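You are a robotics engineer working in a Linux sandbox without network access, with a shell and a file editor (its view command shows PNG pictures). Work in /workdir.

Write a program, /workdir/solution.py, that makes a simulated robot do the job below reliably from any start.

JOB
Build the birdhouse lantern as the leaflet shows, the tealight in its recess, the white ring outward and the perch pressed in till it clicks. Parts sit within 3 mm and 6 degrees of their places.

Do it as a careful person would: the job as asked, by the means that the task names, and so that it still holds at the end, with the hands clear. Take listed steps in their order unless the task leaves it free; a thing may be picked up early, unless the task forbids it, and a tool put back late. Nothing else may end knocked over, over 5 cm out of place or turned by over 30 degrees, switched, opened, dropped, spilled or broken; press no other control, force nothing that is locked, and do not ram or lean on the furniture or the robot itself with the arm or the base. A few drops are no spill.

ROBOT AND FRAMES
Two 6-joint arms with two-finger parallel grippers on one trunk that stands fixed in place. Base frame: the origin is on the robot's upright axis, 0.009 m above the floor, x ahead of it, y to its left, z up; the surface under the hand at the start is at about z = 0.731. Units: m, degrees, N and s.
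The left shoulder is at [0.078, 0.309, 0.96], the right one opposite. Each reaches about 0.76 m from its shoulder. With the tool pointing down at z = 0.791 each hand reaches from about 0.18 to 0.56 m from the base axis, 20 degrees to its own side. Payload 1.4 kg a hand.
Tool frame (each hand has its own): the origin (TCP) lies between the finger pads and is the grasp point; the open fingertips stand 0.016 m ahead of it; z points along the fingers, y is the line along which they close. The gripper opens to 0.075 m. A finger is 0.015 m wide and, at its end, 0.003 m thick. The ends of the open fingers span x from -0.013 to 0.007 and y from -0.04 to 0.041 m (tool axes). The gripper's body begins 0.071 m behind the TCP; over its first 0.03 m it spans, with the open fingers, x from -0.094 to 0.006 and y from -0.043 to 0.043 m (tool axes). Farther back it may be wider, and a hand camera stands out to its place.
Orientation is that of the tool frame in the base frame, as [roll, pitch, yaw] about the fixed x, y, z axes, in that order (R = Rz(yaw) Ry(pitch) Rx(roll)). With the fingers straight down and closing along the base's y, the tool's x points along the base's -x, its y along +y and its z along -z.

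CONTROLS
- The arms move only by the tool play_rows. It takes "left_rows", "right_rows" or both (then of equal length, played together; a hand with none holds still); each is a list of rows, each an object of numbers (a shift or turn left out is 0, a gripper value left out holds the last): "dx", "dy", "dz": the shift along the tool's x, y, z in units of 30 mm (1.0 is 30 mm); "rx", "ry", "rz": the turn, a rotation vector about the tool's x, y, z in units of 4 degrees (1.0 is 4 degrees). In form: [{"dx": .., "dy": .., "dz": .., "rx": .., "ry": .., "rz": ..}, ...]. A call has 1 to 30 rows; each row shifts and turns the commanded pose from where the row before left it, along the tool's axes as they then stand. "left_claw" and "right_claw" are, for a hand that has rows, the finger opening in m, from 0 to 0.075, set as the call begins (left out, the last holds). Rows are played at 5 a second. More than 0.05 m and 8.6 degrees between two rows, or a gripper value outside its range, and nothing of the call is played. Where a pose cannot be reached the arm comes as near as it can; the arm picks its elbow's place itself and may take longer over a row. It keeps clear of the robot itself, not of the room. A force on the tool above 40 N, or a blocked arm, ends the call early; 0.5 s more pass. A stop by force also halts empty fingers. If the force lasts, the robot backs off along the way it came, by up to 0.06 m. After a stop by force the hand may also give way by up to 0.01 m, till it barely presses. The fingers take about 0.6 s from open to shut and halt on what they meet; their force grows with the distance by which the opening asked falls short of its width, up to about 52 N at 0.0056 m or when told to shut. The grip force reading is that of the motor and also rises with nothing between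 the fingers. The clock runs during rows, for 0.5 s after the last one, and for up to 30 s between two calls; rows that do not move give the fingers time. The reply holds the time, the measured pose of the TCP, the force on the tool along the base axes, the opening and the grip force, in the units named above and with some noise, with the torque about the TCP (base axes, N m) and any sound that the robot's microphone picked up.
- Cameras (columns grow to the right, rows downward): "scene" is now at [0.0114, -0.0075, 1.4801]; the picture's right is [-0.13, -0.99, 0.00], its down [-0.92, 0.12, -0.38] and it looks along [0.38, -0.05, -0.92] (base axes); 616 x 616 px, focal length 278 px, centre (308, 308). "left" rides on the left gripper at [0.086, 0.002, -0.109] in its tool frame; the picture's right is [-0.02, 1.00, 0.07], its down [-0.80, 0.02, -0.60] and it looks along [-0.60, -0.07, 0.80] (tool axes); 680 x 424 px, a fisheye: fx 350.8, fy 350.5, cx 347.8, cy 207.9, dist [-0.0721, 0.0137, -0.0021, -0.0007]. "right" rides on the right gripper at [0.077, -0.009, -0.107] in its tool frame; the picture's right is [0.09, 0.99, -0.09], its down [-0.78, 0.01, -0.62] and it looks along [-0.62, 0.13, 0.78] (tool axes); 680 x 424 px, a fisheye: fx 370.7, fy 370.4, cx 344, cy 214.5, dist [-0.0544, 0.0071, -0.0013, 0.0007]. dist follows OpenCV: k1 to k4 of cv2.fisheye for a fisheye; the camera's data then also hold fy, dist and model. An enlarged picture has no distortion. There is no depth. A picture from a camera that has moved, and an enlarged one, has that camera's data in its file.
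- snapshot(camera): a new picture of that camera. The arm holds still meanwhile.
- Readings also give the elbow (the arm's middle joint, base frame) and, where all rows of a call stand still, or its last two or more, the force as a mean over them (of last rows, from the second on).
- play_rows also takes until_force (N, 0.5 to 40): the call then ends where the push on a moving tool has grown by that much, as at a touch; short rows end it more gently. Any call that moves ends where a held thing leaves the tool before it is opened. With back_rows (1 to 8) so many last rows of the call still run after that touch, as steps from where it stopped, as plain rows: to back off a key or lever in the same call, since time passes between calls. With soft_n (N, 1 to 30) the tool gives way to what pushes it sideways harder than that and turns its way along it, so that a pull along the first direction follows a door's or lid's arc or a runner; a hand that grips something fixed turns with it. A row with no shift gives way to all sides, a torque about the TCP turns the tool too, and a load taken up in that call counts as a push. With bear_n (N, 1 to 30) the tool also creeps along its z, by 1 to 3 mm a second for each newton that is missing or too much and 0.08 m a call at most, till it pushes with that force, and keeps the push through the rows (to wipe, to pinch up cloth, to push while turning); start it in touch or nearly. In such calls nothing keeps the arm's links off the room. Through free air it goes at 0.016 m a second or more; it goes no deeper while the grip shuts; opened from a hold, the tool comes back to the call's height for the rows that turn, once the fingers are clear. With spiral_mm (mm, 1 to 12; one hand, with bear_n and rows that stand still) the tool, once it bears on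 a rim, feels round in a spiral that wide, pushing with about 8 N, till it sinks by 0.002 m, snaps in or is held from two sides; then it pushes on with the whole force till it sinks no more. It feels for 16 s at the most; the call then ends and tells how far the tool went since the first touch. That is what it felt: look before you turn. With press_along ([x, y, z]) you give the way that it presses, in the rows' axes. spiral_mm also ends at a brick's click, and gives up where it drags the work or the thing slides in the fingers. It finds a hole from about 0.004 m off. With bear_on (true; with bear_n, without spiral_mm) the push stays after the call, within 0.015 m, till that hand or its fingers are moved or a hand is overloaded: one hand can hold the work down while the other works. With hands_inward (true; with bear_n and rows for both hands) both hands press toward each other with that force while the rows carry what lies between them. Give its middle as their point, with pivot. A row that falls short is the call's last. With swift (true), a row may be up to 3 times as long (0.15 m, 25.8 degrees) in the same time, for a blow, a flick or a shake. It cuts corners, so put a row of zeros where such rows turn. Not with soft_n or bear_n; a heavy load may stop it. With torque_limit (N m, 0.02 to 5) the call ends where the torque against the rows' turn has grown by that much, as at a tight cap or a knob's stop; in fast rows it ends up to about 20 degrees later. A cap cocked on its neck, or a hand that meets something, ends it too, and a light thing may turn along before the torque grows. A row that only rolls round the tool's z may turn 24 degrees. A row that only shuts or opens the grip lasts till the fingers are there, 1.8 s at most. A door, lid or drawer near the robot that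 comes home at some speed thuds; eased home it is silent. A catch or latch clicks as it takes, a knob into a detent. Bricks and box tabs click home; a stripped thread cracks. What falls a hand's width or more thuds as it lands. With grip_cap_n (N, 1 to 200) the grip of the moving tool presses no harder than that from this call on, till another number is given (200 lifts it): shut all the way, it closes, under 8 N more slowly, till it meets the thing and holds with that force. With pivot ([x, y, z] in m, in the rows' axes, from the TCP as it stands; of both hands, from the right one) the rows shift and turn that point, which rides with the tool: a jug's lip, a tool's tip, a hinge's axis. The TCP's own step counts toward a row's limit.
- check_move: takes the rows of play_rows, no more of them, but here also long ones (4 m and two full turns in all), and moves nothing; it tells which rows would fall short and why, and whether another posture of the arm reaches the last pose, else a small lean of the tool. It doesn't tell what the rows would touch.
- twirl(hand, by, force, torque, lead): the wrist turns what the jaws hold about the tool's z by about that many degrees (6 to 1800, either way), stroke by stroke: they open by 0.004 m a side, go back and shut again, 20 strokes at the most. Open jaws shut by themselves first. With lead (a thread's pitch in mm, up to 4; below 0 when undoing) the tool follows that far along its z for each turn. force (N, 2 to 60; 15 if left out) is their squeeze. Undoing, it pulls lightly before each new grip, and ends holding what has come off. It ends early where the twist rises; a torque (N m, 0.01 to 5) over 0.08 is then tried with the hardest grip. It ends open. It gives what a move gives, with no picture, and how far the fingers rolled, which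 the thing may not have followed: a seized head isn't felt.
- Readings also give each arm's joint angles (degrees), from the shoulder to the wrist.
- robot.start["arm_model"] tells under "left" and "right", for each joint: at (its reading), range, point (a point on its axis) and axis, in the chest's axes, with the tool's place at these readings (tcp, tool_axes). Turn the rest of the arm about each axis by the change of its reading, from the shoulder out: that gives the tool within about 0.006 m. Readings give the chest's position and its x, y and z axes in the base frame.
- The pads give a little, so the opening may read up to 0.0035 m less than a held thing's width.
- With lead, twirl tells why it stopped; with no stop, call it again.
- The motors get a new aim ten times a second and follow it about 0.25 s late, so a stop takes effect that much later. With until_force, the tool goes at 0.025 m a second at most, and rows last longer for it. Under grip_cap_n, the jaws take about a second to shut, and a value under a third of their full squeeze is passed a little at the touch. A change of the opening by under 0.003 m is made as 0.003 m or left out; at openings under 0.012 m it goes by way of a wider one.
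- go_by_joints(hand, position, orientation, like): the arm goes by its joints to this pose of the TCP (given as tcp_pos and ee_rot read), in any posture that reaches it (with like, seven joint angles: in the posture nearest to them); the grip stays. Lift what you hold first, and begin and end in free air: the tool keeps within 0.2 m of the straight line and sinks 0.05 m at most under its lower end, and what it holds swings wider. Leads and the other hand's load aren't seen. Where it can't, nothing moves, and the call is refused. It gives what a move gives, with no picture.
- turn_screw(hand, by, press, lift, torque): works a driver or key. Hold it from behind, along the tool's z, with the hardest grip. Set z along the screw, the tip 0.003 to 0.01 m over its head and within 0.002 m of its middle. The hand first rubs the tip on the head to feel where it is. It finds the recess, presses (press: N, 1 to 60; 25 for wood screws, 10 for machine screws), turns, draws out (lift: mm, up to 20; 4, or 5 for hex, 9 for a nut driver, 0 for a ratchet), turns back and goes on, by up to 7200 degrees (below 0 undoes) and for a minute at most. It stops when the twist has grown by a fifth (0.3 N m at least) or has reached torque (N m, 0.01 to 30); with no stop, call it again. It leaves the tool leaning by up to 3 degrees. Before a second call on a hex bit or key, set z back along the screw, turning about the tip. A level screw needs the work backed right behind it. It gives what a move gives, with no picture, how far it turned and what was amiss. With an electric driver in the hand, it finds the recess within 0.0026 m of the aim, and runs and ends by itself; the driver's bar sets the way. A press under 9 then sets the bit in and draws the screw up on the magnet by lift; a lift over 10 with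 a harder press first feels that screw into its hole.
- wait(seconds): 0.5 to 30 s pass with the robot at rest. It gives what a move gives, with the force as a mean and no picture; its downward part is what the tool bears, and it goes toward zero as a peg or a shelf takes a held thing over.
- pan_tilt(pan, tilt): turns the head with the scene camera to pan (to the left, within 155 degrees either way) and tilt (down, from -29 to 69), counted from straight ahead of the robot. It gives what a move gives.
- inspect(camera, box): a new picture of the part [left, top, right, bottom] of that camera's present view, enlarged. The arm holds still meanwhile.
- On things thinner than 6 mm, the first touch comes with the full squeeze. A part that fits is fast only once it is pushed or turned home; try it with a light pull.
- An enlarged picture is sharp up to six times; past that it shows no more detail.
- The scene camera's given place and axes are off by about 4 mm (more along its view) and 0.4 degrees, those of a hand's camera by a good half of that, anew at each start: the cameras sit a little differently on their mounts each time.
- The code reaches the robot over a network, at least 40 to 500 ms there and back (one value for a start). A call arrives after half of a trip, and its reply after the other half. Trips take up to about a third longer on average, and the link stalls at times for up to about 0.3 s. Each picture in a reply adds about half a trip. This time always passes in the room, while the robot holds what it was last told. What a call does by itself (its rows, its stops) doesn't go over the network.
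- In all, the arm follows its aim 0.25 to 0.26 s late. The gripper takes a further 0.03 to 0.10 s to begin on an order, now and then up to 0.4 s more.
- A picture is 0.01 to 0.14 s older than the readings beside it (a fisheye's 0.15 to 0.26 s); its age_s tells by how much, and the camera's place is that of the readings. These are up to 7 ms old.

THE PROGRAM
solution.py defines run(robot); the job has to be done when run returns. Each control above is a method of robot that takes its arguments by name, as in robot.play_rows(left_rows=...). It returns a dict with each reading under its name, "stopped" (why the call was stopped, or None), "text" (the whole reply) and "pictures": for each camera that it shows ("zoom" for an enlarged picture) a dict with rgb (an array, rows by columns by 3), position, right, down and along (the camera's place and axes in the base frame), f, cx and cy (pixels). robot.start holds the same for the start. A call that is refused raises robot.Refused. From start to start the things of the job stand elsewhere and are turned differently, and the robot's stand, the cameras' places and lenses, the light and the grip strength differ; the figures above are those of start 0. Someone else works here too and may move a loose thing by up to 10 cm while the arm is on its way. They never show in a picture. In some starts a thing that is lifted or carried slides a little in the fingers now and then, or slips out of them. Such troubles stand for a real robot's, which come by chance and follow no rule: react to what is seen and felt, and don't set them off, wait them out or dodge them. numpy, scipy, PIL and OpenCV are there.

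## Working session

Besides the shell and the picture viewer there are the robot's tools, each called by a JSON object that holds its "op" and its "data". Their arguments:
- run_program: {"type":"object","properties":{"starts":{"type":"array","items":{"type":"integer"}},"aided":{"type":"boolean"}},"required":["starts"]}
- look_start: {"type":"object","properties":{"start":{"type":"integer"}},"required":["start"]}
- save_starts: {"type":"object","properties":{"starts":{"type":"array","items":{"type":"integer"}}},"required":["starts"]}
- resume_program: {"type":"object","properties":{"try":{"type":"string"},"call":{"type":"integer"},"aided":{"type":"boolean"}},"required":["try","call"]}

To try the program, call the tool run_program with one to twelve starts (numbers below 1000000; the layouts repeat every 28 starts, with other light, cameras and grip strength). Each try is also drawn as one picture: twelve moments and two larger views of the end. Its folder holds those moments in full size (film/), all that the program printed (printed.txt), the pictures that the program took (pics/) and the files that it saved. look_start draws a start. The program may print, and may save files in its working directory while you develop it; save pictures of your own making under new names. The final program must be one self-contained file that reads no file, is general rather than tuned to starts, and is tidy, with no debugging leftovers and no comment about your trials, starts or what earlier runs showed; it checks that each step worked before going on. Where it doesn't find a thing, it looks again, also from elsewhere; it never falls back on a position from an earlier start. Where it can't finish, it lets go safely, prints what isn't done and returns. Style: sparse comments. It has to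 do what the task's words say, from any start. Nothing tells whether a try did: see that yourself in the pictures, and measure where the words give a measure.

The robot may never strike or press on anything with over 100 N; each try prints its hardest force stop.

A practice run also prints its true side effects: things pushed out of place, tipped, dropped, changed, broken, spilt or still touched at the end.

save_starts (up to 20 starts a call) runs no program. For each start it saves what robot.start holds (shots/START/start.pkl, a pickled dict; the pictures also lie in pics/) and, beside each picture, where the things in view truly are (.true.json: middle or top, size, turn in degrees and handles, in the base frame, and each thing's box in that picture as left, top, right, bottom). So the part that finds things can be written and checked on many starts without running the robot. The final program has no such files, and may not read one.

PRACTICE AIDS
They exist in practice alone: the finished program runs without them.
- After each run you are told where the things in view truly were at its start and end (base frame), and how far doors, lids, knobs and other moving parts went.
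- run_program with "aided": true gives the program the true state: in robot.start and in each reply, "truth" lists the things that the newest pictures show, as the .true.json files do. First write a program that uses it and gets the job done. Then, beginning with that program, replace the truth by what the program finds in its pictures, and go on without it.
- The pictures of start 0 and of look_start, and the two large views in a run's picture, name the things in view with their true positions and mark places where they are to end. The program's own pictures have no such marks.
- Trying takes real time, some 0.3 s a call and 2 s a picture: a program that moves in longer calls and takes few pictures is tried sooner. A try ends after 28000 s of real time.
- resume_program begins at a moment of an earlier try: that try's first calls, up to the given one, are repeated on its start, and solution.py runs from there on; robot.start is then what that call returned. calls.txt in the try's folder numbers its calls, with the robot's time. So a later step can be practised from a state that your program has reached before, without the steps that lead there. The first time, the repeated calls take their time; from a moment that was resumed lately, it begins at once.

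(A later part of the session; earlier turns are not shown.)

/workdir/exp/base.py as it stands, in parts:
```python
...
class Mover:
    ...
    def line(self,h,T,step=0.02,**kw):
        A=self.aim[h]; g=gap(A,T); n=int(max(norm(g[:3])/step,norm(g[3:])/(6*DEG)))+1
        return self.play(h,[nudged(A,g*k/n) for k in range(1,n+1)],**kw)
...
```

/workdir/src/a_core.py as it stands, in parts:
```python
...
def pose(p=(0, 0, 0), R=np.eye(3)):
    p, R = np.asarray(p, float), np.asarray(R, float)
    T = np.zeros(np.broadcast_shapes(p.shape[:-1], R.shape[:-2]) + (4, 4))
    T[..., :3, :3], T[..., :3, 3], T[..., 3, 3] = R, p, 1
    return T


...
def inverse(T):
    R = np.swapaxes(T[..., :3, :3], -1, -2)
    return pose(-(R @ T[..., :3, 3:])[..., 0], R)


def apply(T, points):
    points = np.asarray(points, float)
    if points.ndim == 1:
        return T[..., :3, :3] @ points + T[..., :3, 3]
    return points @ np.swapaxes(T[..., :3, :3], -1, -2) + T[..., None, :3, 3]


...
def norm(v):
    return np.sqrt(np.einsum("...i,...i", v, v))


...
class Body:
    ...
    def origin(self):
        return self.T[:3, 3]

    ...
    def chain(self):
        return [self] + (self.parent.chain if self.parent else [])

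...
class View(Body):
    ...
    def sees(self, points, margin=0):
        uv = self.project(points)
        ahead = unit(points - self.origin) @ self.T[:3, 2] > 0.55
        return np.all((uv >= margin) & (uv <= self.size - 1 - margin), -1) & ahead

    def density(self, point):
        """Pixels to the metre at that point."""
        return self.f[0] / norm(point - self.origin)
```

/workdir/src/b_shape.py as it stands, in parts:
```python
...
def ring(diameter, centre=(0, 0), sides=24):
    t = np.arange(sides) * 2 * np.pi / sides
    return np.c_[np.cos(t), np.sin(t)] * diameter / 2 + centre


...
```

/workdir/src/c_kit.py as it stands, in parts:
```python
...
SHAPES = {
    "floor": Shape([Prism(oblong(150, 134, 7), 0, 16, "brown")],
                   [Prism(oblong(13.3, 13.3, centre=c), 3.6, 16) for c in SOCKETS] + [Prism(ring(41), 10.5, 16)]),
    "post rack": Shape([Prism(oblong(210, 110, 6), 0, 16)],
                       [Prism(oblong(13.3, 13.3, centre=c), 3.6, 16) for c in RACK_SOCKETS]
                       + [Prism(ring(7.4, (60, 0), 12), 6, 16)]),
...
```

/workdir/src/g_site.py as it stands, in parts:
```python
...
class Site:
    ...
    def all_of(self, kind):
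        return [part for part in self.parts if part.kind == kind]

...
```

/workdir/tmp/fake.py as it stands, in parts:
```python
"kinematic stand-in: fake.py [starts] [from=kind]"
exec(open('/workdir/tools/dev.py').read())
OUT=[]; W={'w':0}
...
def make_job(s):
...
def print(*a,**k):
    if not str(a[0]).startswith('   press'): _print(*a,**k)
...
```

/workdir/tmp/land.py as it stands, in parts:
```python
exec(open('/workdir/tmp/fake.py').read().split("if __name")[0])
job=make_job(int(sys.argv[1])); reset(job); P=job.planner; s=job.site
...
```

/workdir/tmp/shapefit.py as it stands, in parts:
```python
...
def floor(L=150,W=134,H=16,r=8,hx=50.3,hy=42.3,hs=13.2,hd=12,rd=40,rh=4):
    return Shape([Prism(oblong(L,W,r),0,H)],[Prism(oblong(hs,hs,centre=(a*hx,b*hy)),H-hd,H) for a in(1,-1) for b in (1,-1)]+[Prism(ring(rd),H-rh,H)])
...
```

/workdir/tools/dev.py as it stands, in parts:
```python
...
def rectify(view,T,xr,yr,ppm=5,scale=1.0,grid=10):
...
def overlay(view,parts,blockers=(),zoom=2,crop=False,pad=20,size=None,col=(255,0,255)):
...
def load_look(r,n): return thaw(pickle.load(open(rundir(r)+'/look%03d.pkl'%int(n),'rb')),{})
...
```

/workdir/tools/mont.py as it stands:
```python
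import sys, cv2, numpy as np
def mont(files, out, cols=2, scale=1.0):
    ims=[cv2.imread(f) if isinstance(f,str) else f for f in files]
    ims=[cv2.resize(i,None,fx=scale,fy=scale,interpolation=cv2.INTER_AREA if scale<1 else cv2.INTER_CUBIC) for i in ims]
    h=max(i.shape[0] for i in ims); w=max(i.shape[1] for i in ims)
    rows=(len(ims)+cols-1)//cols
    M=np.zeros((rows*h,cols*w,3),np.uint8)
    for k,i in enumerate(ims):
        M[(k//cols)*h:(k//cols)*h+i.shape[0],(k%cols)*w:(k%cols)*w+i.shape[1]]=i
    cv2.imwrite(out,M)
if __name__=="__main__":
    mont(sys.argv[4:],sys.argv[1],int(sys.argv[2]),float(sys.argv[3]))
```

View /workdir/tmp/a.png

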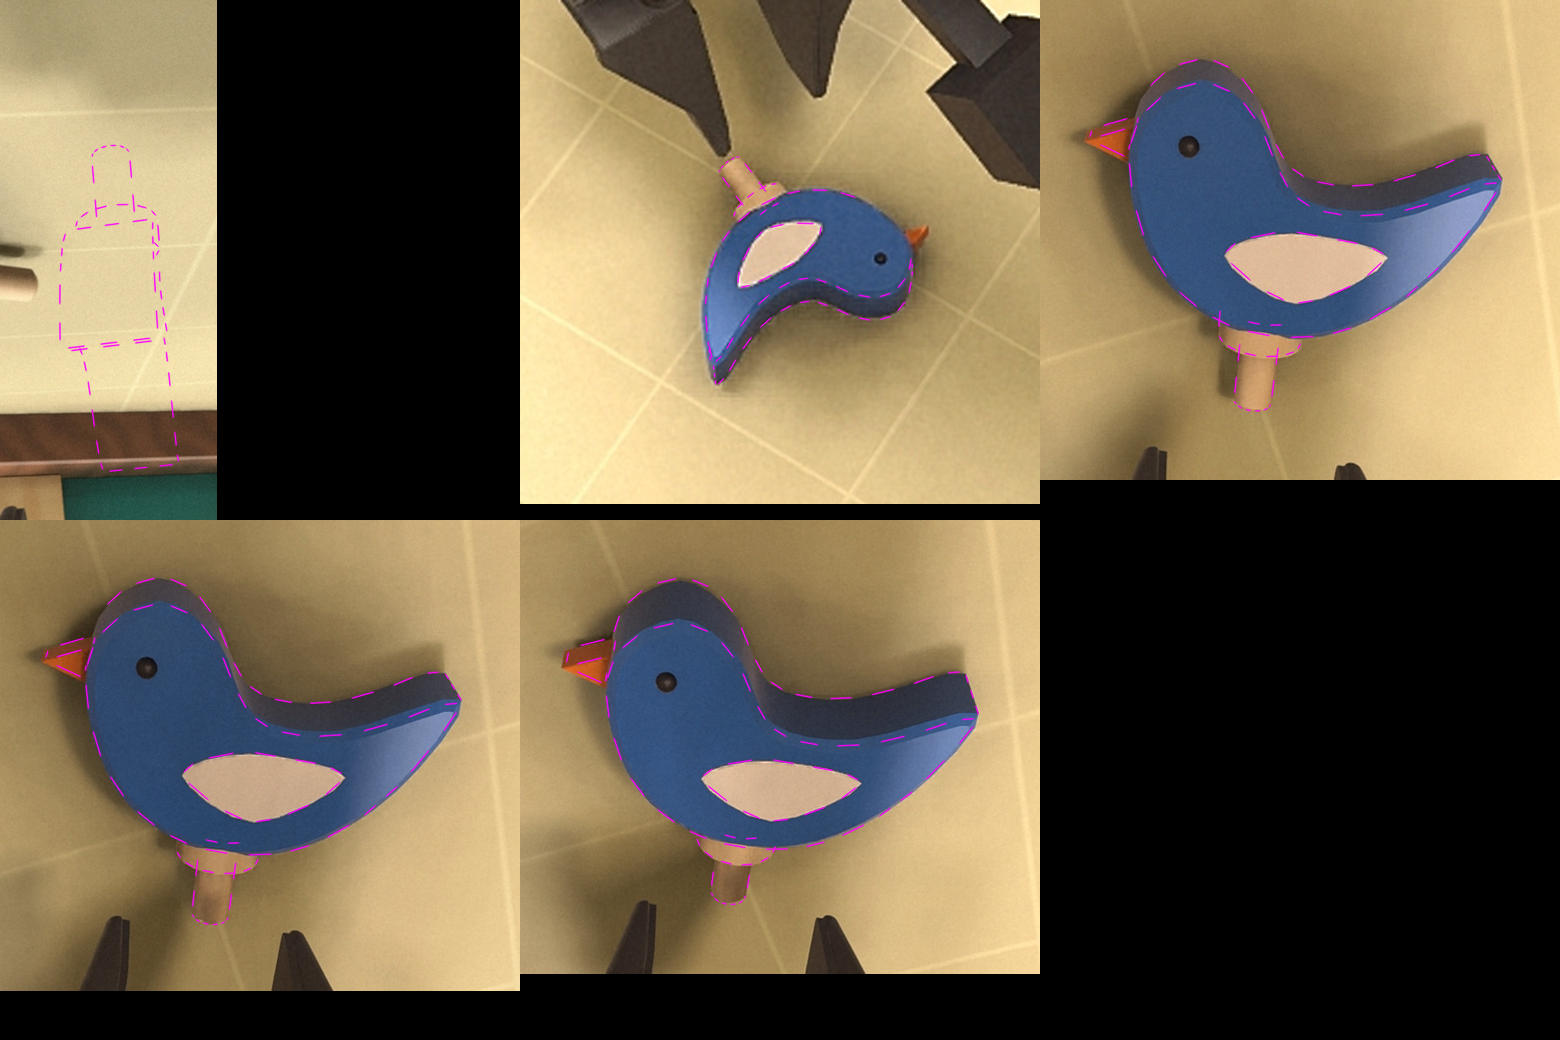

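```bash
cd /workdir && grep -E "PLAN|SHOVE|shoved|Setback|HUNT|DRAG|!c" runs/063_start242/log.txt | cut -c1-170 | head -50; cat tools/dev.py; ls runs/063_start242/pics | grep scene | tr '\n' ' '; ls runs/063_start242/film
```

```text
PLAN c17 t89 cpu26 tealight 0.2 right [[0.0, 0.0, 13.0]] pitch -10 -10 skew 0/0 slide 0.0015 [0. 0.] 
PLAN c56 t140 cpu31 post 0.0 right [[0.0, 0.0, 71.0]] pitch 10 10 skew 0/0 slide 0 [51. 43.] 
PLAN c93 t194 cpu35 post 0.1 right [[0.0, 0.0, 72.0]] pitch 30 30 skew 0/0 slide 0 [ 51. -43.] 
PLAN c130 t251 cpu39 post 0.1 right [[0.0, 0.0, 72.0]] pitch 30 30 skew 0/0 slide 0 [-51.  43.] 
PLAN c169 t306 cpu43 post 0.2 right [[0.0, 0.0, 72.0]] pitch 40 40 skew 0/0 slide 0 [-51. -43.] 
  !c197 stopped in row 3 (right hand): the force on the tool changed by as much as was asked; the commanded pose now lies on the row's line, as far along as the tool got
SHOVE c223 roof roo l 0.0 (-45 78 -25)
shoved (-44 78 -24)
SHOVE c249 wall rack gab r 9.2 (-78 45 -45)
shoved (-69 36 -46)
SHOVE c277 wall rack gab l 0.0 (-78 45 -45)
shoved (-76 43 -45)
PLAN c304 t932 cpu256 low wall 0.7 right [[0.0, 0.0, 72.0]] pitch 50 50 skew 0/0 slide 0 [51.  0.] 
PLAN c364 t1042 cpu262 low wall 6.6 left [[-14.0, 0.0, 74.0], [14.0, 0.0, 74.0]] pitch 60 50 skew 0/0 slide 0.01 [-51.   0.] 
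PLAN c424 t1169 cpu276 entrance wall 2.4 left [[-32.0, 0.0, 94.0]] pitch 40 40 skew 0/0 slide 0 [ 0. 43.] 
SHOVE c469 wall rack gab r 2.0 (-17 10 -10)
shoved (-26 14 -13)
PLAN c496 t1385 cpu312 gable wall 4.9 left [[0.0, 0.0, 109.0]] pitch 60 60 skew -10/-11 slide 0 [  0. -43.] 
  !c523 stopped in row 5 (left hand): the force on the tool changed by as much as was asked; the commanded pose now lies on the row's line, as far along as the tool got
PLAN c540 t1481 cpu316 perch 3.8 right [[-33.0, 0.0, 0.0]] pitch 40 40 skew 0/0 slide 0 [ 0. -2.] 
  !c591 heard: snap
PLAN c597 t1579 cpu322 roof 2.8 left [[0.0, 0.0, 71.0]] pitch 10 10 skew 0/0 slide 0.0 [410.  -0.] RELAY
PLAN c620 t1611 cpu325 roof 0.3 right [[0.0, 0.0, 71.0]] pitch 40 40 skew 0/0 slide 0.002 [0. 0.] 
PLAN c667 t1685 cpu332 bird 4.1 left [[3.0, 0.0, 30.0]] pitch 50 50 skew 0/0 slide 0.001 [0. 0.] 
Setback: the bird is not where it was
HUNT c681 bird / 5 76 None [356. -17. 740.] lean 90  2s
PLAN c681 t1730 cpu346 bird 8.2 right [[0.0, 0.0, 4.0], [11.0, 0.0, 41.0]] pitch 0 80 skew 0/0 slide 0.001 [0. 0.] 
Setback: the fingers missed the bird
HUNT c704 bird / 4 74 None [356. -18. 740.] lean 90  1s
PLAN c704 t1784 cpu359 bird 9.5 right [[0.0, 0.0, 4.0], [11.0, 0.0, 41.0]] pitch 10 80 skew 0/0 slide 0.001 [0. 0.] 
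Setback: the fingers missed the bird
HUNT c747 bird / 4 70 70 73 / 0 0 0 29 27 30 28 30 / 0 0 0 31 29 / 28 64 65 75 / 24 68 67 71 / 14 73 74 78 / 13 74 75 80 / 0 0 0 28 33 32 / 0 0 0 27 33 30 / 7 73 72 75 / 
PLAN c747 t2093 cpu482 bird 10.9 right [[0.0, 0.0, 4.0], [11.0, 0.0, 41.0]] pitch 0 80 skew 0/0 slide 0.001 [0. 0.] 
Setback: the fingers missed the bird
import os
os.environ['OPENBLAS_NUM_THREADS']='1'
import sys,glob,pickle,json,os,time
sys.path.insert(0,'/workdir/tools')
from mont import mont
for _f in sorted(glob.glob('/workdir/src/*.py')): exec(compile(open(_f).read(),_f,'exec'))
np.set_printoptions(precision=4,suppress=True,linewidth=200)
def tool_of(r,h):
    return pose(r[h+'_tcp_pos'],Rotation.from_euler('xyz',r[h+'_ee_rot'],degrees=True).as_matrix())
def loadpic(path):
    d=json.load(open(path.replace('.png','.json'))); d['rgb']=cv2.imread(path)[:,:,::-1].copy(); return d
def rectify(view,T,xr,yr,ppm=5,scale=1.0,grid=10):
    "plane z=0 of T; ranges in nominal mm"
    xs=np.arange(xr[0],xr[1],1/ppm); ys=np.arange(yr[1],yr[0],-1/ppm)
    A,B=np.meshgrid(xs,ys); P=np.stack([A,B,0*A],-1)*scale/1000
    uv=view.project(P@T[:3,:3].T+T[:3,3]).astype('f4')
    im=cv2.remap(view.rgb[:,:,::-1].copy(),uv,None,cv2.INTER_CUBIC); ov=im.copy()
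    if grid:
        for x in range(int(np.ceil(xr[0]/grid))*grid,int(xr[1]),grid):
            u=int((x-xr[0])*ppm); cv2.line(ov,(u,0),(u,9999),(255,0,0),1); cv2.putText(ov,str(x),(u+1,12),0,0.4,(255,0,0),1); cv2.putText(im,str(x),(u+1,12),0,0.4,(255,0,0),1)
        for y in range(int(np.ceil(yr[0]/grid))*grid,int(yr[1]),grid):
            v=int((yr[1]-y)*ppm); cv2.line(ov,(0,v),(9999,v),(255,0,0),1); cv2.putText(ov,str(y),(1,v-2),0,0.4,(255,0,0),1); cv2.putText(im,str(y),(1,v-2),0,0.4,(255,0,0),1)
    return cv2.addWeighted(im,0.7,ov,0.3,0)
def overlay(view,parts,blockers=(),zoom=2,crop=False,pad=20,size=None,col=(255,0,255)):
    im=view.rgb[:,:,::-1]; lo=np.zeros(2,int)
    if crop:
        uv=view.project(np.concatenate([p.corners for p in (parts if crop is True else crop)]))
        lo=np.clip(uv.min(0)-pad,0,view.size-8).astype(int); hi=np.maximum(np.clip(uv.max(0)+pad,0,view.size).astype(int),lo+8); im=im[lo[1]:hi[1],lo[0]:hi[0]]
    if size: zoom=size/max(im.shape[:2])
    im=cv2.resize(np.ascontiguousarray(im),None,fx=zoom,fy=zoom,interpolation=cv2.INTER_CUBIC)
    for p in parts:
        t=Track(view,p,list(parts)+list(blockers))
        if not len(t.edges): continue
        uv,half,n=t.image_edges()
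        for a,h in zip(uv,half):
            q=[tuple(int(v) for v in np.round(((a+sg*0.5*h-lo+0.5)*zoom-0.5)*16)) for sg in (1,-1)]
            cv2.line(im,q[0],q[1],col,1,cv2.LINE_AA,4)
    return im
def mm(g): return '[%5.1f %5.1f %5.1f mm %5.2f %5.2f %5.2f d]'%(*(g[:3]*1000),*(g[3:6]/DEG))

def truth_parts(s):
    T=json.load(open(f'/workdir/shots/{s%28}/pics/000_scene.true.json'))['things']
    g=lambda n:[t for t in T if t['name']==n]
    f=g('birdhouse floor')[0]; sc=(f['size'][0]/0.150+f['size'][1]/0.134)/2; z0=f['foot_top_z'][0]
    P={}
    def add(key,shape,c,z,yaw,off=(0,0,0)): P[key]=Part(shape,upright([c[0],c[1],z0+z*sc],yaw*DEG)@pose(np.array(off)*sc),sc)
    add('floor','floor',f['centre'],0,f['yaw'])
    ps=g('corner post'); c=np.array([p['centre'] for p in ps]); d=(c[2]+c[3]-c[0]-c[1])
    add('post rack','post rack',c.mean(0),0,np.arctan2(d[1],d[0])/DEG,(0.05,0,0))
    for i,p in enumerate(ps): add(f'post {i}','post',p['centre'],0.016,p['yaw']+180)
    ws=g('low wall')+g('gable wall')+g('entrance wall')
    add('wall rack','wall rack',np.mean([w['centre'] for w in ws],0),0,ws[-1]['yaw'],(0,0.0015,0))
    for k,w in zip(('low wall 0','low wall 1','gable wall','entrance wall'),ws): add(k,w['name'],w['centre'],0.005,w['yaw'],(0,0.003*(w['tilt']>92),0))
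    t=g('roof')[0]; add('roof','roof',t['centre'],0,t['yaw'])
    t=g('wooden bird')[0]; add('bird','bird',t['centre'],0,t['yaw'],(0.0047,0,0))
    t=g('battery tealight')[0]; add('tealight','tealight',t['centre'],0,0)
    t=g('perch')[0]; add('perch','perch',t['centre'],0.007,t['yaw']+90,(0.0165,0,0))
    return P,sc,z0

def shapefit(make,free,items,iters=(2,1.5,1,.7,.5,.3,.3),minsup=0.4,par=None):
    "make(**par)->{kind:Shape}; items: (list of (view,part,blockers), doubts)"
    import inspect
    par={**{k:float(p.default) for k,p in inspect.signature(make).parameters.items()},**(par or {})}; free=free.split() if free else list(par); n=len(free); p0=dict(par)
    homes=[{b:b.seat for b in D} for _,D in items]
    for sp in iters:
        base=make(**par); dE={k:[] for k in base}
        for k in free:
            for eps in (0.01,-0.01,0.002):
                alt=make(**{**par,k:par[k]+eps})
                if all(alt[j].edges.shape==base[j].edges.shape and abs(alt[j].edges[:,0]-base[j].edges[:,0]).max()<3e-4 for j in base): break
            else: print('bad',k); alt=base
            for j in base: dE[j].append((alt[j].edges[:,0]-base[j].edges[:,0])/eps)
        key={j:{e.tobytes():i for i,e in enumerate(base[j].edges)} for j in base}
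        H=np.eye(n)/2.**2; g=H@np.array([p0[k]-par[k] for k in free]); sups=[]
        for (L,D),hm in zip(items,homes):
            for v,p,b in L: p.shape=base.get(p.kind,p.shape)
            ts=[t for v,p,b in L if len((t:=Track(v,p,[p,*b])).edges)]
            if not ts: sups.append(0); continue
            fit(ts,D,(sp,),hm); sups.append(np.mean([t.support for t in ts]))
            if sups[-1]<minsup: continue
            J=[];A=[]
            for t in ts:
                J.append(np.hstack([t.rates(b) for b in D])); a=np.zeros((len(t.edges),n))
                if t.part.kind in base:
                    idx=[key[t.part.kind][e.tobytes()] for e in t.edges]; f=lambda P:(t.view.project(t.part.place(P))*t.normal).sum(1)
                    for k in range(n): a[:,k]=(f(t.edges[:,0]+dE[t.part.kind][k][idx]*0.01)-f(t.edges[:,0]))/0.01
                A.append(a)
            J=np.vstack(J);A=np.vstack(A); miss,w=np.hstack([t.misses() for t in ts])
            Hb=np.linalg.inv(block_diag(*D.values()))+J.T@(J*w[:,None]); C=A.T@(J*w[:,None])
            H+=A.T@(A*w[:,None])-C@np.linalg.solve(Hb,C.T); g+=A.T@(w*miss)
        x=np.linalg.solve(H,g)
        for k,name in enumerate(free): par[name]+=np.clip(x[k],-2,2)
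    sd=np.sqrt(np.diag(np.linalg.inv(H)))
    print(' '.join('%s=%.2f(%.2f)'%(k,par[k],sd[i]) for i,k in enumerate(free)),np.round(sups,2))
    return par,sups
exec(open('/workdir/exp/hook.py').read())
def rundir(r): return sorted(glob.glob('/workdir/runs/'+(r if 'start' in r else '*_start'+r)))[-1]
def load_look(r,n): return thaw(pickle.load(open(rundir(r)+'/look%03d.pkl'%int(n),'rb')),{})
def load_survey(f,level=None):
    f=rundir(f.replace('runs/','')); s=int(f.split('start')[1]); P,sc,z0=truth_parts(s)
    if os.path.exists(f+'/data.pkl'):
        d=pickle.load(open(f+'/data.pkl','rb')); ps=[d['scene']]+d['tiles']
    else: ps=[loadpic(p) for p in sorted(glob.glob(f+'/pics/*.png'))[3:10]]
    w,*tiles=[View.of(p) for p in ps]; L=[]
    S=Survey([w,*tiles],level or z0,[Part('plate',np.eye(4))]); S.wide=w
    return S,L,P,sc,s
def look_items(run,ns,kinds,joint=False,least=0.15):
    "items for shapefit from saved looks"
    items=[]
    for n in ns:
        job,(views,parts,unsure,*more)=load_look(run,n); s=job.site; s.study(views,parts,unsure,*more); B=[*s.things,*s.arms]
        if joint:
            for v in views: v.ride(None)
            items.append(([(v,p,B) for v in views for p in parts],{**{v:v.doubt([3,3,3,1,1,1]) for v in views},**{p:leeway(p) for p in parts}})); continue
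        for v in views:
            for t in s.tracks(v,[p for p in parts if p.kind in kinds]):
                if t.extent>least:
                    w=View(v.rgb,v.T,v.f,v.centre,v.dist); items.append(([(w,t.part,B)],{w:w.doubt([3,3,3,.4,.4,.4],t.part.T)}))
    return items
000_scene.json 000_scene.png 004_scene.json 004_scene.png 275_scene.json 275_scene.png 306_scene.json 306_scene.png 335_scene.json 335_scene.png 536_scene.json 536_scene.png 726_scene.json 726_scene.png 749_scene.json 749_scene.png 770_scene.json 770_scene.png 00_0s.png
01_55s.png
02_98s.png
03_143s.png
04_205s.png
05_332s.png
06_476s.png
07_695s.png
08_773s.png
09_902s.png
10_1067s.png
11_1255s.png
```

View /workdir/runs/063_start242/film.png

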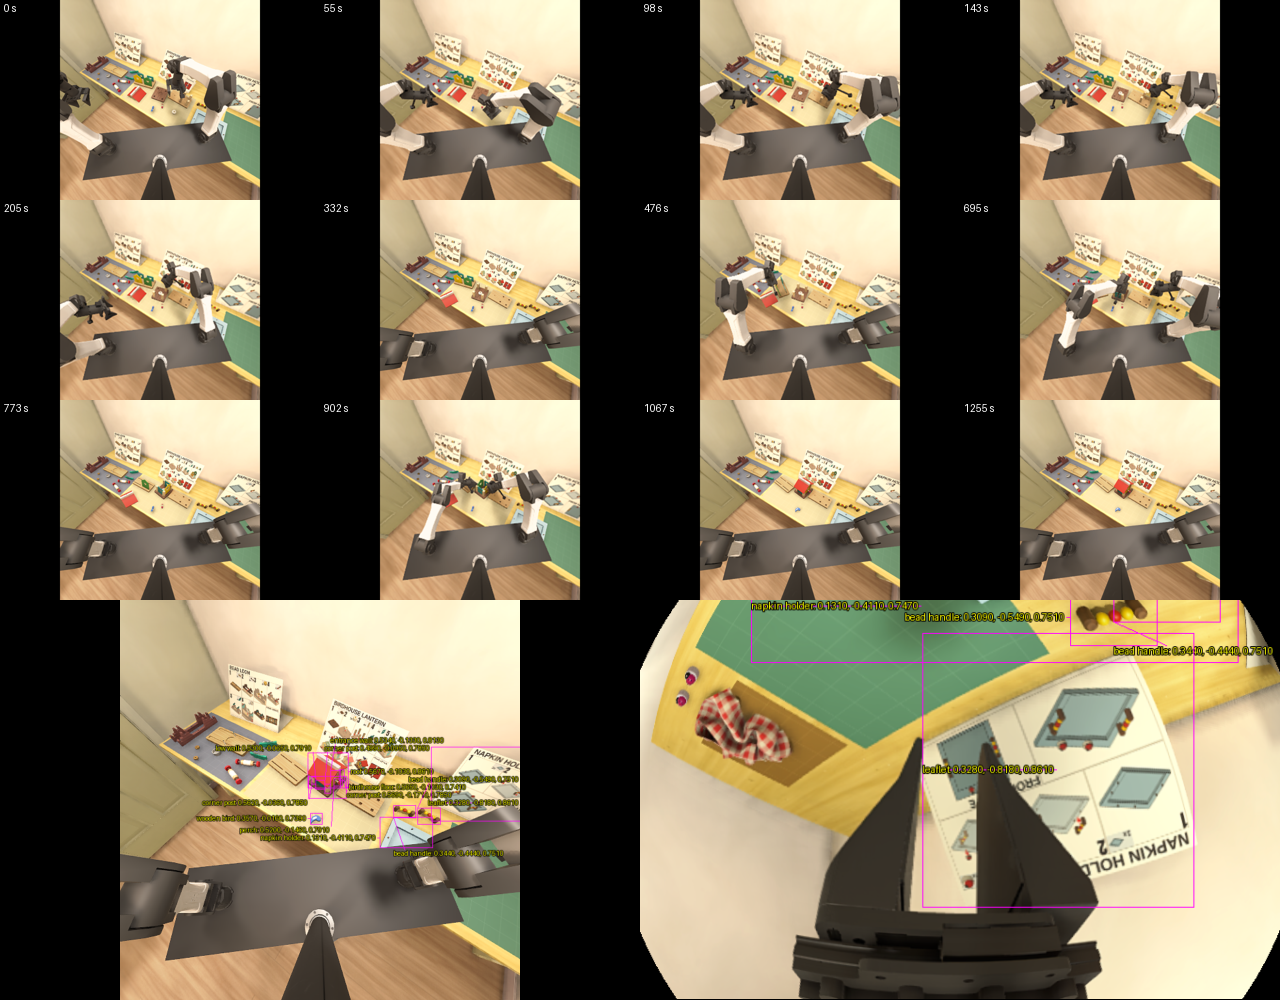

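```bash
cd /workdir && cat > tmp/when.py <<'E'
exec(open('/workdir/tools/dev.py').read())
run,kind,a,b=sys.argv[1],sys.argv[2],int(sys.argv[3]),int(sys.argv[4]); idx=int(sys.argv[5]) if len(sys.argv)>5 else 0
ims=[]
for n in range(a,b+1):
    job,(views,parts,unsure,*more)=load_look(run,n); s=job.site; p=s.all_of(kind)[idx]
    for v in views:
        if v.sees(p.middle):
            im=overlay(v,[p],[*s.things,*s.arms],size=260,crop=[p],pad=int(v.density(p.middle)*0.03))
            cv2.putText(im,'L%d %s'%(n,v.chain[-1].hand[0] if v.parent else 's'),(3,18),0,0.6,(0,0,255),2); ims.append(im)
print(len(ims)); mont(ims[-24:],'/workdir/tmp/a.png',6)
E
python tmp/when.py 063_start242 bird 60 114
```

```text
21
```

View /workdir/tmp/a.png

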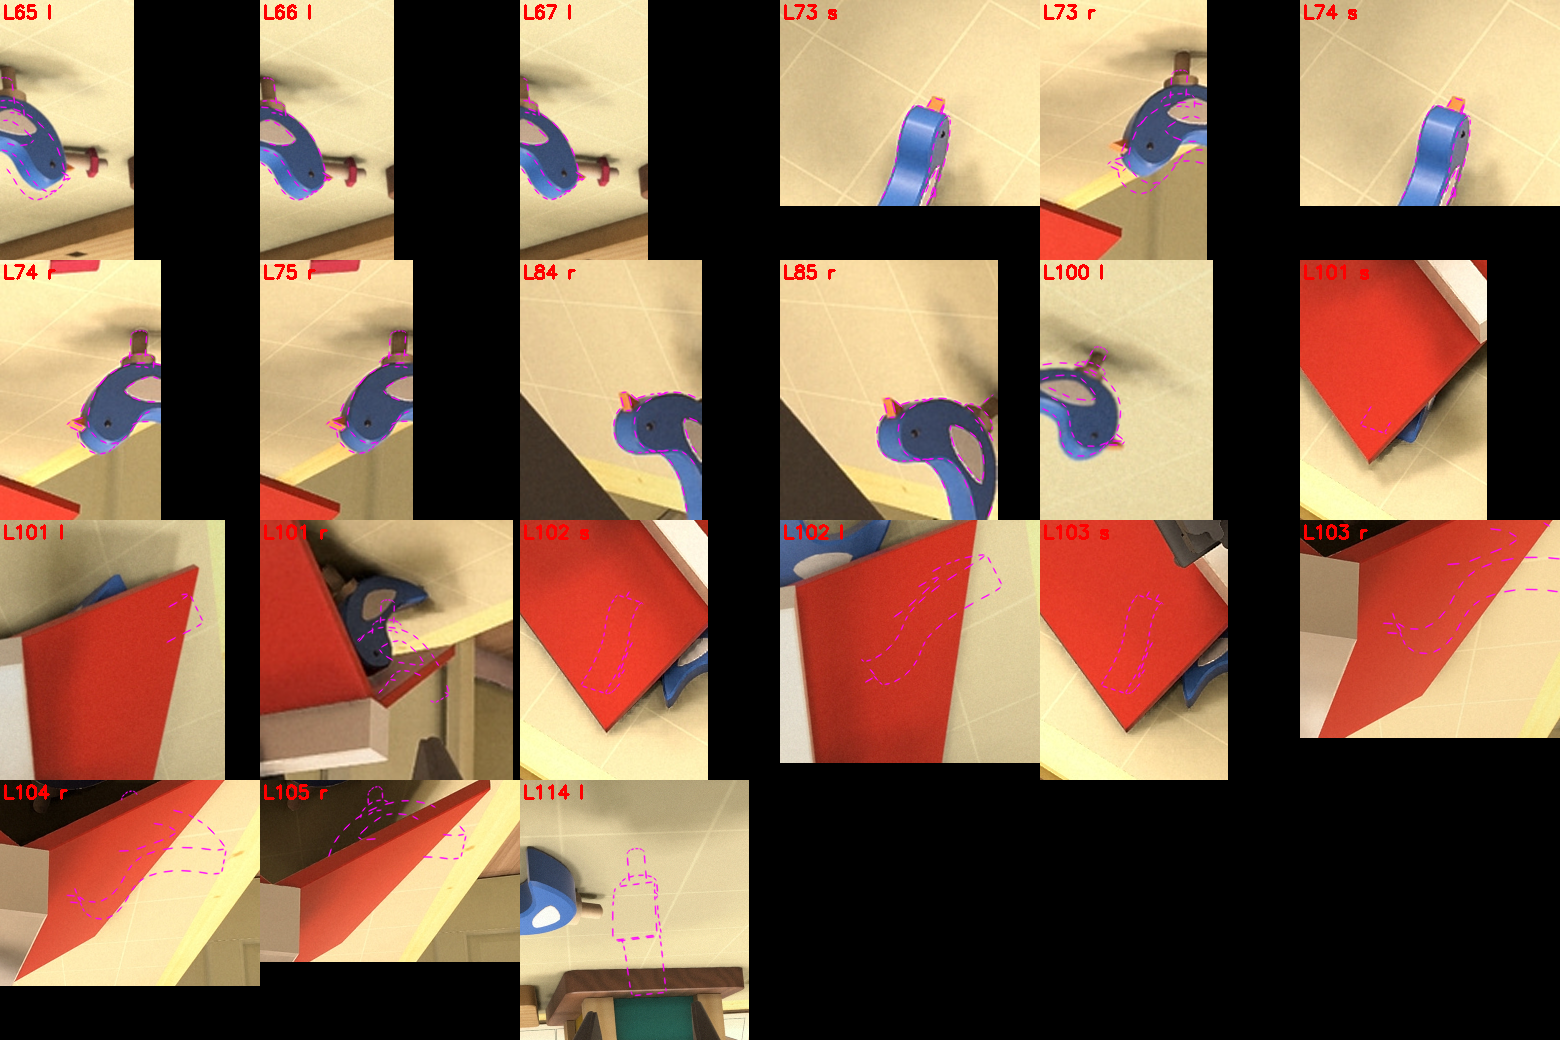

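```bash
cd /workdir && cat src/b_shape.py; sed -n 1,38p src/c_kit.py; grep -n "shape.points" src/*.py | cut -c1-170; python - <<'E'
exec(open('/workdir/tools/dev.py').read())
for k,s in SHAPES.items(): print(k,len(s.points),len(s.edges))
E
```

```text
# ---------------------------------------------------------------- solids

def oblong(a, b, radius=0.0, centre=(0, 0)):
    signs = np.array([(1, 1), (-1, 1), (-1, -1), (1, -1)])
    arc = np.linspace(0, np.pi / 2, 5 if radius else 1)
    return np.array([sign * (np.array([a, b]) / 2 - radius) + centre
                     + radius * np.array([np.cos(t + k * np.pi / 2), np.sin(t + k * np.pi / 2)])
                     for k, sign in enumerate(signs) for t in arc])


def ring(diameter, centre=(0, 0), sides=24):
    t = np.arange(sides) * 2 * np.pi / sides
    return np.c_[np.cos(t), np.sin(t)] * diameter / 2 + centre


class Prism:
    """An outline (mm, anticlockwise) drawn out from low to high along the third of its axes."""

    def __init__(self, outline, low, high, colour=None, axes=np.eye(3)):
        self.outline, self.axes, self.colour = np.asarray(outline, float) / 1000, np.asarray(axes, float), colour
        self.low = np.r_[self.outline.min(0), low / 1000]
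        self.high = np.r_[self.outline.max(0), high / 1000]
        self.cell = max((self.high - self.low)[:2].max() / 700, 5e-5)
        cells = (self.outline - self.low[:2]) / self.cell + 2
        mask = np.zeros(np.ceil(cells.max(0)[::-1] + 3).astype(int), np.uint8)
        cv2.fillPoly(mask, [np.round(cells * 16).astype(np.int32)], 1, shift=4)
        inner, outer = (cv2.distanceTransform(m, cv2.DIST_L2, 5) for m in (mask, 1 - mask))
        self.field = np.where(mask, 1 - inner, outer) * np.float32(self.cell)

    def distance(self, points, endless=False):
        p = points @ self.axes.T
        near = np.clip(p[..., :2], self.low[:2], self.high[:2])
        i = ((near - self.low[:2]) / self.cell + 2.5).astype(int)
        flat, beyond = self.field[i[..., 1], i[..., 0]], norm(p[..., :2] - near)
        flat = np.where(beyond > 0, np.hypot(np.maximum(flat, 0), beyond), flat)
        along = np.maximum(self.low[2] - p[..., 2], p[..., 2] - self.high[2]) - endless
        return np.minimum(np.maximum(flat, along), 0) + np.hypot(np.maximum(flat, 0), np.maximum(along, 0))

    def chords(self, start, step):
        """Where the lines start + t * step enter and leave the prism's box, for t in 0..1."""
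        o, d = start @ self.axes.T, step @ self.axes.T
        d = np.where(abs(d) < 1e-9, 1e-9, d)
        a, b = (self.low - o) / d, (self.high - o) / d
        return np.maximum(np.minimum(a, b).max(-1), 0), np.minimum(np.maximum(a, b).min(-1), 1)

    def edges(self, hollow=False, piece=0.005):
        """Short pieces of the edges: middle, half length as a vector, and both faces' normals."""
        corners = np.c_[self.outline, np.zeros(len(self.outline))]
        sides = np.roll(corners, -1, 0) - corners
        normals = unit(np.cross(sides, Z)) * (-1 if hollow else 1)
        lines = []
        for k, (p, side, n) in enumerate(zip(corners, sides, normals)):
            lines += [(p + Z * self.low[2], side, n, -Z), (p + Z * self.high[2], side, n, Z),
                      (p + Z * self.low[2], Z * (self.high[2] - self.low[2]), n, normals[k - 1])]
        pieces = []
        for p, side, a, b in lines:
            count = max(1, round(norm(side) / piece))
            pieces += [(p + side * (k + 0.5) / count, side / count / 2, a, b) for k in range(count)]
        return np.array(pieces) @ self.axes


class Shape:
    """Prisms joined together, less those that are cut out of them."""

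    def __init__(self, solids, cuts=()):
        self.solids, self.cuts = solids, cuts
        groups = [p.edges() for p in solids] + [p.edges(hollow=True) for p in cuts]
        colours = np.repeat([str(p.colour) for p in (*solids, *cuts)], [len(g) for g in groups])
        edges = np.concatenate(groups)
        keep = abs(self.distance(edges[:, 0])) < 4e-4
        self.edges, self.colours = edges[keep], colours[keep]
        ends = np.concatenate([self.edges[:, 0] + sign * self.edges[:, 1] for sign in (1, -1)])
        self.low, self.high = ends.min(0), ends.max(0)
        self.corners = np.array(list(itertools.product(*zip(self.low, self.high))))
        self.points = ends[np.unique(np.round(ends / 0.008), axis=0, return_index=True)[1]]

    def distance(self, points):
        d = np.min([p.distance(points) for p in self.solids], 0)
        return np.max([d] + [-p.distance(points, p.low[2] == self.solids[0].low[2]) for p in self.cuts], 0)

    def hides(self, points, eye):
        hidden = np.zeros(len(points), bool)
        for prism in self.solids:
            enter, leave = prism.chords(points, eye - points)
            k = np.flatnonzero((leave > enter) & ~hidden)
            if len(k):
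                t = enter[k, None] + (leave - enter)[k, None] * np.linspace(0.02, 0.98, 14)
                probes = points[k, None] + t[..., None] * (eye - points)[k, None]
                hidden[k] = self.distance(probes).min(1) < -2.5e-4
        return hidden


class Part(Body):
    """A thing in the room. Its shape has the nominal size, which scale turns into the real one."""

    def __init__(self, kind, seat, scale=1.0, parent=None):
        super().__init__(seat, parent)
        self.kind, self.shape, self.scale = kind, SHAPES[kind], scale
        self.home, self.lodged, self.haunts, self.signs = None, seat, [], np.zeros(3)
        self.lost = self.askew = False

    @property
    def held(self):
        return isinstance(self.parent, Arm)

    def lodge(self, parent, seat, home=None):
        """Gives the part a new place. The old one is noted as a haunt, where it may turn up again."""
        if self.held:
            self.parent.load = None
        elif not self.lost:
            self.haunts.append(Body(self.seat, self.parent))
        self.parent, self.seat, self.lodged, self.home = parent, seat, seat, home
        self.lost = self.askew = False
        if self.held:
            parent.load = self

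    def lose(self, fall=0.0):
        self.lodge(None, shifted(self.T, -Z * fall))
        self.lost = True

    def at(self, T):
        return Part(self.kind, T, self.scale)

    def rescale(self, factor, eye):
        """Changes size and distance together, so that the part looks the same from eye."""
        centre = np.zeros(3) if self.parent else eye
        self.seat, self.scale = shifted(self.seat, (self.seat[:3, 3] - centre) * (factor - 1)), self.scale * factor
        if self.home is not None:
            self.home = pose(self.home[:3, 3] * factor, self.home[:3, :3])

    def place(self, local):
        return apply(self.T, np.asarray(local) * self.scale)

    def local(self, points):
        T = self.T
        return (points - T[:3, 3]) @ (T[:3, :3] / self.scale)

    def distance(self, points, within=0.09):
        """Distances to the surface, as far as they are within that range."""
        local = self.local(points)
        near = np.all((local > self.shape.low - within) & (local < self.shape.high + within), -1)
        found = np.full(near.shape, within)
        if near.any():
            found[near] = np.minimum(self.shape.distance(local[near]) * self.scale, within)
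        return found

    def hides(self, points, eye):
        return self.shape.hides(self.local(points), self.local(eye))

    @property
    def corners(self):
        return self.place(self.shape.corners)

    @property
    def middle(self):
        return self.corners.mean(0)


# ---------------------------------------------------------------- the kit, at nominal size (mm)

WALLS = ("low wall", "gable wall", "entrance wall")
SIDEWAYS, LENGTHWAYS = np.array([X, Z, -Y]), np.array([Y, Z, X])
SOCKETS = [(50, 42), (-50, 42), (-50, -42), (50, -42)]
RACK_SOCKETS = [(-80, -33), (-80, 33), (-20, -33), (-20, 33)]
RACK_SLOTS = [(-56, -32), (56, -32), (-56, 32), (56, 32)]
GABLE = [(-44, 0), (44, 0), (44, 93.1), (0, 124), (-44, 93.1)]
POST = [(-10, -10), (10, -10), (10, -2.5), (5.4, -2.5), (5.4, 2.5), (10, 2.5), (10, 10), (2.5, 10), (2.5, 5.4),
        (-2.5, 5.4), (-2.5, 10), (-10, 10)]
SLOPES = [(-75.8, 5.6), (-75.8, 0), (0, 53.1), (75.8, 0), (75.8, 5.6), (0, 58.8)]
BIRD = [(-30.1, 39.6), (-28, 34.3), (-24.5, 27.8), (-19.5, 21.6), (-14, 17.3), (-9, 15.1), (-2.5, 14.2), (4, 14.9), (9, 16.9),
        (14, 20.6), (17.8, 25.8), (20, 32.3), (20.8, 38.3), (19.5, 42.8), (16, 46.3), (11.3, 48), (7, 46.8), (3.6, 43.3),
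        (1, 38.6), (-1.5, 35.1), (-5, 33.3), (-10, 32.9), (-16, 33.9), (-22, 36.3), (-27, 39)]
WING = [(-16.3, 28), (-13, 24), (-7.5, 20.7), (-3.5, 19.7), (1.5, 21.6), (7.2, 25.8), (5, 28.2), (-1.5, 30.2), (-13, 29.3)]
FINGER_FACE = [(6.3, -58), (6.3, 12), (4.3, 14), (-1.7, 14), (-9.1, 11.5), (-27.7, -9), (-52.7, -31), (-94, -58)]
FINGER_BACK = [(3.6, -55), (23.9, -55), (6.3, -11), (2.8, 12), (0.2, 14), (0, 12)]
LEAFLET_FACE = np.array([X, [0, 0.5, 0.866], [0, -0.866, 0.5]])


def heart(height):
    t = np.linspace(2 * np.pi, 0, 28, endpoint=False)
    up = 13 * np.cos(t) - 5 * np.cos(2 * t) - 2 * np.cos(3 * t) - np.cos(4 * t)
    return np.c_[16 * np.sin(t) ** 3, up] * 1.06 + (0, height)


def board(outline, colour=None, half=2.0):
    return Prism(outline, -half, half, colour, SIDEWAYS)


def rod(diameter, sides, low, high, colour=None):
    return Prism(ring(diameter, sides=sides), low, high, colour, LENGTHWAYS)


def finger(side):
    splay = turn(np.array([2.9, 0, -0.25]) * side * DEG)
src/f_find.py:98:    hidden = [blocker.hides(points.reshape(-1, 3), view.origin).reshape(points.shape[:-1]) for blocker in blockers]
src/f_find.py:178:        points = 0.8 * part.place(part.shape.points[::3]) + 0.2 * part.middle
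src/f_find.py:262:        points = part.place(part.shape.points) + shifts[:, None]
src/f_find.py:267:        return min(blocker.distance(part.place(part.shape.points)).min() for blocker in self.blockers)
src/h_plan.py:314:        points = apply(spots, part.shape.points[::3] * part.scale)
src/h_plan.py:341:        points, (middles, radii) = apply(T @ part.seat, part.shape.points * part.scale), hand_balls(arm.opening + SPARE)
src/h_plan.py:380:        points = part.place(part.shape.points)[:, None] + shifts * np.linspace(0, 1, 8)[:, None, None, None]
src/h_plan.py:397:        points = part.place(part.shape.points)
src/h_plan.py:464:        gaps = np.min([thing.distance(apply(way, root.shape.points * root.scale)) for thing in others], 2)
src/h_plan.py:527:            points = apply(T @ arm.load.seat, arm.load.shape.points * arm.load.scale)
src/i_job.py:210:            thing, points = blockers.pop(), apply(way, root.shape.points * root.scale)
floor 256 496
post rack 248 508
wall rack 284 728
tealight 51 204
post 78 260
low wall 54 208
gable wall 67 245
entrance wall 70 269
perch 43 252
roof 227 449
bird 74 224
leaflet 473 1516
plate 1248 1988
finger 69 188
thumb 69 188
palm 429 725
```

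```bash
cd /workdir && cat tmp/fake.py; cat tools/fake.sh tools/brief.sh; cat tmp/survall.sh; ls tmp/*.pkl tmp/*/ 2>/dev/null | head -20; python - <<'E'
import json
T=json.load(open('/workdir/shots/15/pics/000_scene.true.json'))
print([k for k in T])
for t in T['things']:
    if any(w in t['name'] for w in ('leaf','mat','bench','table')): print(t)
print(sorted({t['name'] for t in T['things']}))
E
```

```text
"kinematic stand-in: fake.py [starts] [from=kind]"
exec(open('/workdir/tools/dev.py').read())
OUT=[]; W={'w':0}
class Fake:
    Refused=ZeroDivisionError
    def __init__(s,n):
        s.start=pickle.load(open(f'/workdir/shots/{n}/start.pkl','rb')); s.T={h:tool_of(s.start,h) for h in HANDS}; s.o={h:.075 for h in HANDS}; s.t=0
    def play_rows(s,**k):
        r={'stopped':None,'text':'heard: snap'}
        for h in HANDS:
            for row in k.get(h+'_rows',()):
                v=np.array(list(row.values())); assert norm(v[:3])*.03<=.05 and norm(v[3:])*4<=8.6,v
                s.T[h]=s.T[h]@pose(v[:3]*.03,turn(v[3:]*4*DEG)); s.t+=.2
                if joint_room(h,s.T[h])<-2*DEG and OUT[-1:]!=['LIMIT']: OUT.append('LIMIT')
            if h+'_claw' in k: s.o[h]=k[h+'_claw'] or (W['w'] or (s.o[h] if W['job'].site.arms[HANDS.index(h)].load else 0))
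            r|={h+'_tcp_pos':s.T[h][:3,3],h+'_ee_rot':Rotation.from_matrix(s.T[h][:3,:3]).as_euler('xyz',degrees=True),h+'_grip_width':s.o[h],h+'_wrist_force':[0,0,0],h+'_wrist_torque':[0,0,0]}
        return r
def make_job(s):
    job=W['job']=Job(Fake(s)); P,sc,z0=truth_parts(s); site=job.site; site.parts=list(P.values()); site.scale=sc; site.level=z0; job.floor=P['floor']
    for k,p in P.items():
        if p.kind=='post': p.ride(P['post rack'])
        if p.kind in WALLS: p.ride(P['wall rack'])
    f=f'/workdir/tmp/leaf{s}.pkl'
    if not os.path.exists(f): pickle.dump([(l.seat,l.scale) for l in find_leaflets(site.head,z0)],open(f,'wb'))
    site.leaflets=[Part('leaflet',*a) for a in pickle.load(open(f,'rb'))]
    if os.path.exists(f:=f'/workdir/tmp/clut{s}.pkl'): site.clutter=[object.__new__(Clutter)]; site.clutter[0].__dict__=pickle.load(open(f,'rb'))|{'parent':None}
    site.first_places={p:p.at(p.T) for p in site.parts if not p.parent}
    return job
def text(p):
    G=p.grasps.T[p.holds]; pit=lambda T:round(np.degrees(np.arctan2(-T[2,0],-T[2,2])))
    return '%s:%s%s%.1f(%d,%d%s%s)'%(p.part.kind[:2],p.arm.hand[0],'>'*len(p.meetings)+'_'*(not p.seat.parent),p.cost,pit(p.part.T@G[0]),pit(p.seat.T@G[-1]),(' sk%d/%d'%tuple(np.round(p.skew/DEG)) if p.skew.any() else '')+' EDGE'*int(p.part.kind in WALLS and p.grasps.widths[p.holds].max()>.01),' sl%d'%(p.slide*1000) if p.slide else '')
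Site.look=lambda s,parts,*a,**k:{p:1.0 for p in parts}
def pre(s,arm,part,grasps,k,*a): W['w']=grasps.widths[k]
wrap_method(Job,'clasp',pre,lambda *a:W.update(w=0))
wrap_method(Job,'fetch',lambda s,p:OUT.append(text(p) if p.cost>1.5 or 'all' in sys.argv else p.part.kind[0]))
Site.recheck=lambda *a:None
wrap_method(Job,'drag',lambda s,arm,root,T,shift,f:OUT.append('DRAG(%s %d %d dip%.0f tilt%.0f head%.0f at %s)'%(root.kind[:3],*(shift[:2]*1000),np.arcsin(-T[2,2])/DEG,np.arcsin(T[2,1])/DEG,np.arctan2(T[1,2],T[0,2])/DEG,((apply(T,Z*FINGERTIP)-root.middle)*1000).round())))
wrap_method(Job,'shove',lambda s,p:OUT.append('SHOVE(%s by %s %s%.1f: %.0f %.0f %.0f)'%(p.seat.kind[:4],p.part.kind[:3],p.arm.hand[0],p.cost,*((g:=gap(s.site.first_places[p.part.chain[-1]].T,p.seat.T))[:2]*1000),g[5]/DEG)))
SAFE=[]
wrap_method(Planner,'safety',None,lambda s,r,*a:SAFE.append(r))
wrap_method(Planner,'route',lambda *a:SAFE.clear(),lambda s,r,c,arm,T:max(SAFE)<0 and OUT.append('tight%s%.0f'%(arm.hand[0],max(SAFE)*1000)))
_print=print
def print(*a,**k):
    if not str(a[0]).startswith('   press'): _print(*a,**k)
def teleport(job,kind):
    if kind=='entrance wall' and not job.front: job.front=min((1,-1),key=job.rehearse)
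    part=([p for p in job.loose(kind) if isinstance(p.parent,Arm)] or job.loose(kind))[0]; seat=job.free_seats(kind)[0][0]
    part.parent,part.seat,part.home=seat.parent,seat.seat,seat.seat
    for a in job.site.arms: a.load=None
def reset(job):
    for a in job.site.arms:
        a.aim=job.site.robot.T[a.hand]=tool_at(a.hand, np.array([82 * SIDE[a.hand], -20, 18, -20, 0, 0]) * DEG); a.note(job.site.robot.play_rows())
if __name__=='__main__':
  only=[a for a in sys.argv[1:] if not a.isdigit() and a!='all']
  for s in [int(a) for a in sys.argv[1:] if a.isdigit()] or range(28):
    job=make_job(s); OUT.clear(); t=time.time(); reset(job); job.order[3:5] = sorted(ORDER[3:5], key=lambda kind: -max(job.planner.strain(*job.site.all_of(kind)), 16))
    while job.undone() and len(OUT)<40:
        kind=job.undone()[0]
        if only and kind[:3] not in only: teleport(job,kind); continue
        try: job.step(kind)
        except Trouble as e:
            OUT.append('<<%s>>'%str(e).upper()); teleport(job,kind); reset(job); job.planner.flops.clear()
    print(s,*OUT,*['ASTRAY' for r in job.site.parts if 'rack' in r.kind and job.planner.astray(r)],'%.0fs'%(time.time()-t),flush=True)
#!/bin/bash
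cd /workdir; python3 tmp/fake.py $(seq 0 13) "$@" > tmp/o1 2>&1 & python3 tmp/fake.py $(seq 14 27) "$@" > tmp/o2 2>&1; wait; cat tmp/o1 tmp/o2
sed -E 's/ [tplegrb]( [tplegrb])* / /g; s/ sl[12]\)/)/g; s/ [a-z]{2}:[lr]>*[12]\.[0-9]\([^)]*\)//g'
cd /workdir; L=$(for s in $(ls -d runs/0[3-9]*_start* | sed 's/.*start//' | sort -nu); do ls -d runs/0[3-9]*_start$s 2>/dev/null | while read d; do [ -f $d/look001.pkl ] && [ -f $d/pics/004_scene.png -o -f $d/pics/003_scene.png -o -f $d/pics/005_scene.png ] && basename $d; done | head -1; done); set -- $L; n=$(($#/2)); (python3 tmp/surv.py ${@:1:$n} > tmp/o1 2>&1 & python3 tmp/surv.py ${@:$((n+1))} > tmp/o2 2>&1; wait); cat tmp/o1 tmp/o2
tmp/cal_008_start0.pkl
tmp/clut0.pkl
tmp/clut1.pkl
tmp/clut10.pkl
tmp/clut11.pkl
tmp/clut12.pkl
tmp/clut13.pkl
tmp/clut14.pkl
tmp/clut15.pkl
tmp/clut16.pkl
tmp/clut17.pkl
tmp/clut18.pkl
tmp/clut19.pkl
tmp/clut2.pkl
tmp/clut20.pkl
tmp/clut21.pkl
tmp/clut22.pkl
tmp/clut23.pkl
tmp/clut24.pkl
tmp/clut25.pkl
['time_s', 'things']
['battery tealight', 'bead handle', 'birdhouse floor', 'corner post', 'entrance wall', 'gable wall', 'low wall', 'napkin holder', 'perch', 'roof', 'wooden bird']
```

```bash
cd /workdir && cat > tmp/edge.py <<'E'
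import sys; A=sys.argv[1:]; sys.argv=sys.argv[:1]; __name__='x'
exec(open('/workdir/tmp/fake.py').read())
from scipy.spatial import ConvexHull
ims=[]
for s in [int(a) for a in A] or range(28):
    job=make_job(s); site=job.site; L=min(site.leaflets,key=lambda l:norm(l.origin-job.floor.origin))
    T=pose(np.r_[L.origin[:2],site.level],L.T[:3,:3]); ppm=0.36 if not A else 0.7
    im=rectify(site.head,T,(-550,550),(-560,40),ppm,grid=0)
    px=lambda P:np.int32((apply(inverse(T),P)[:,:2]*1000*(1,-1)+(550,40))*ppm)
    C=np.concatenate([p.corners for p in site.first_places.values()]); C=(C[:,None,:2]+ring(0.03,sides=4)).reshape(-1,2); C=C[ConvexHull(C).vertices]
    cv2.polylines(im,[px(np.c_[C,np.full(len(C),site.level)])],True,(255,0,0),1)
    for y in (-300,-400,-500): cv2.line(im,(0,int((40-y)*ppm)),(25,int((40-y)*ppm)),(0,0,255),1)
    cv2.putText(im,str(s),(3,18),0,0.6,(0,0,255),2); ims.append(im)
mont(ims,'/workdir/tmp/a.png',4 if not A else 2)
E
python tmp/edge.py
```

```text
(no output)
```

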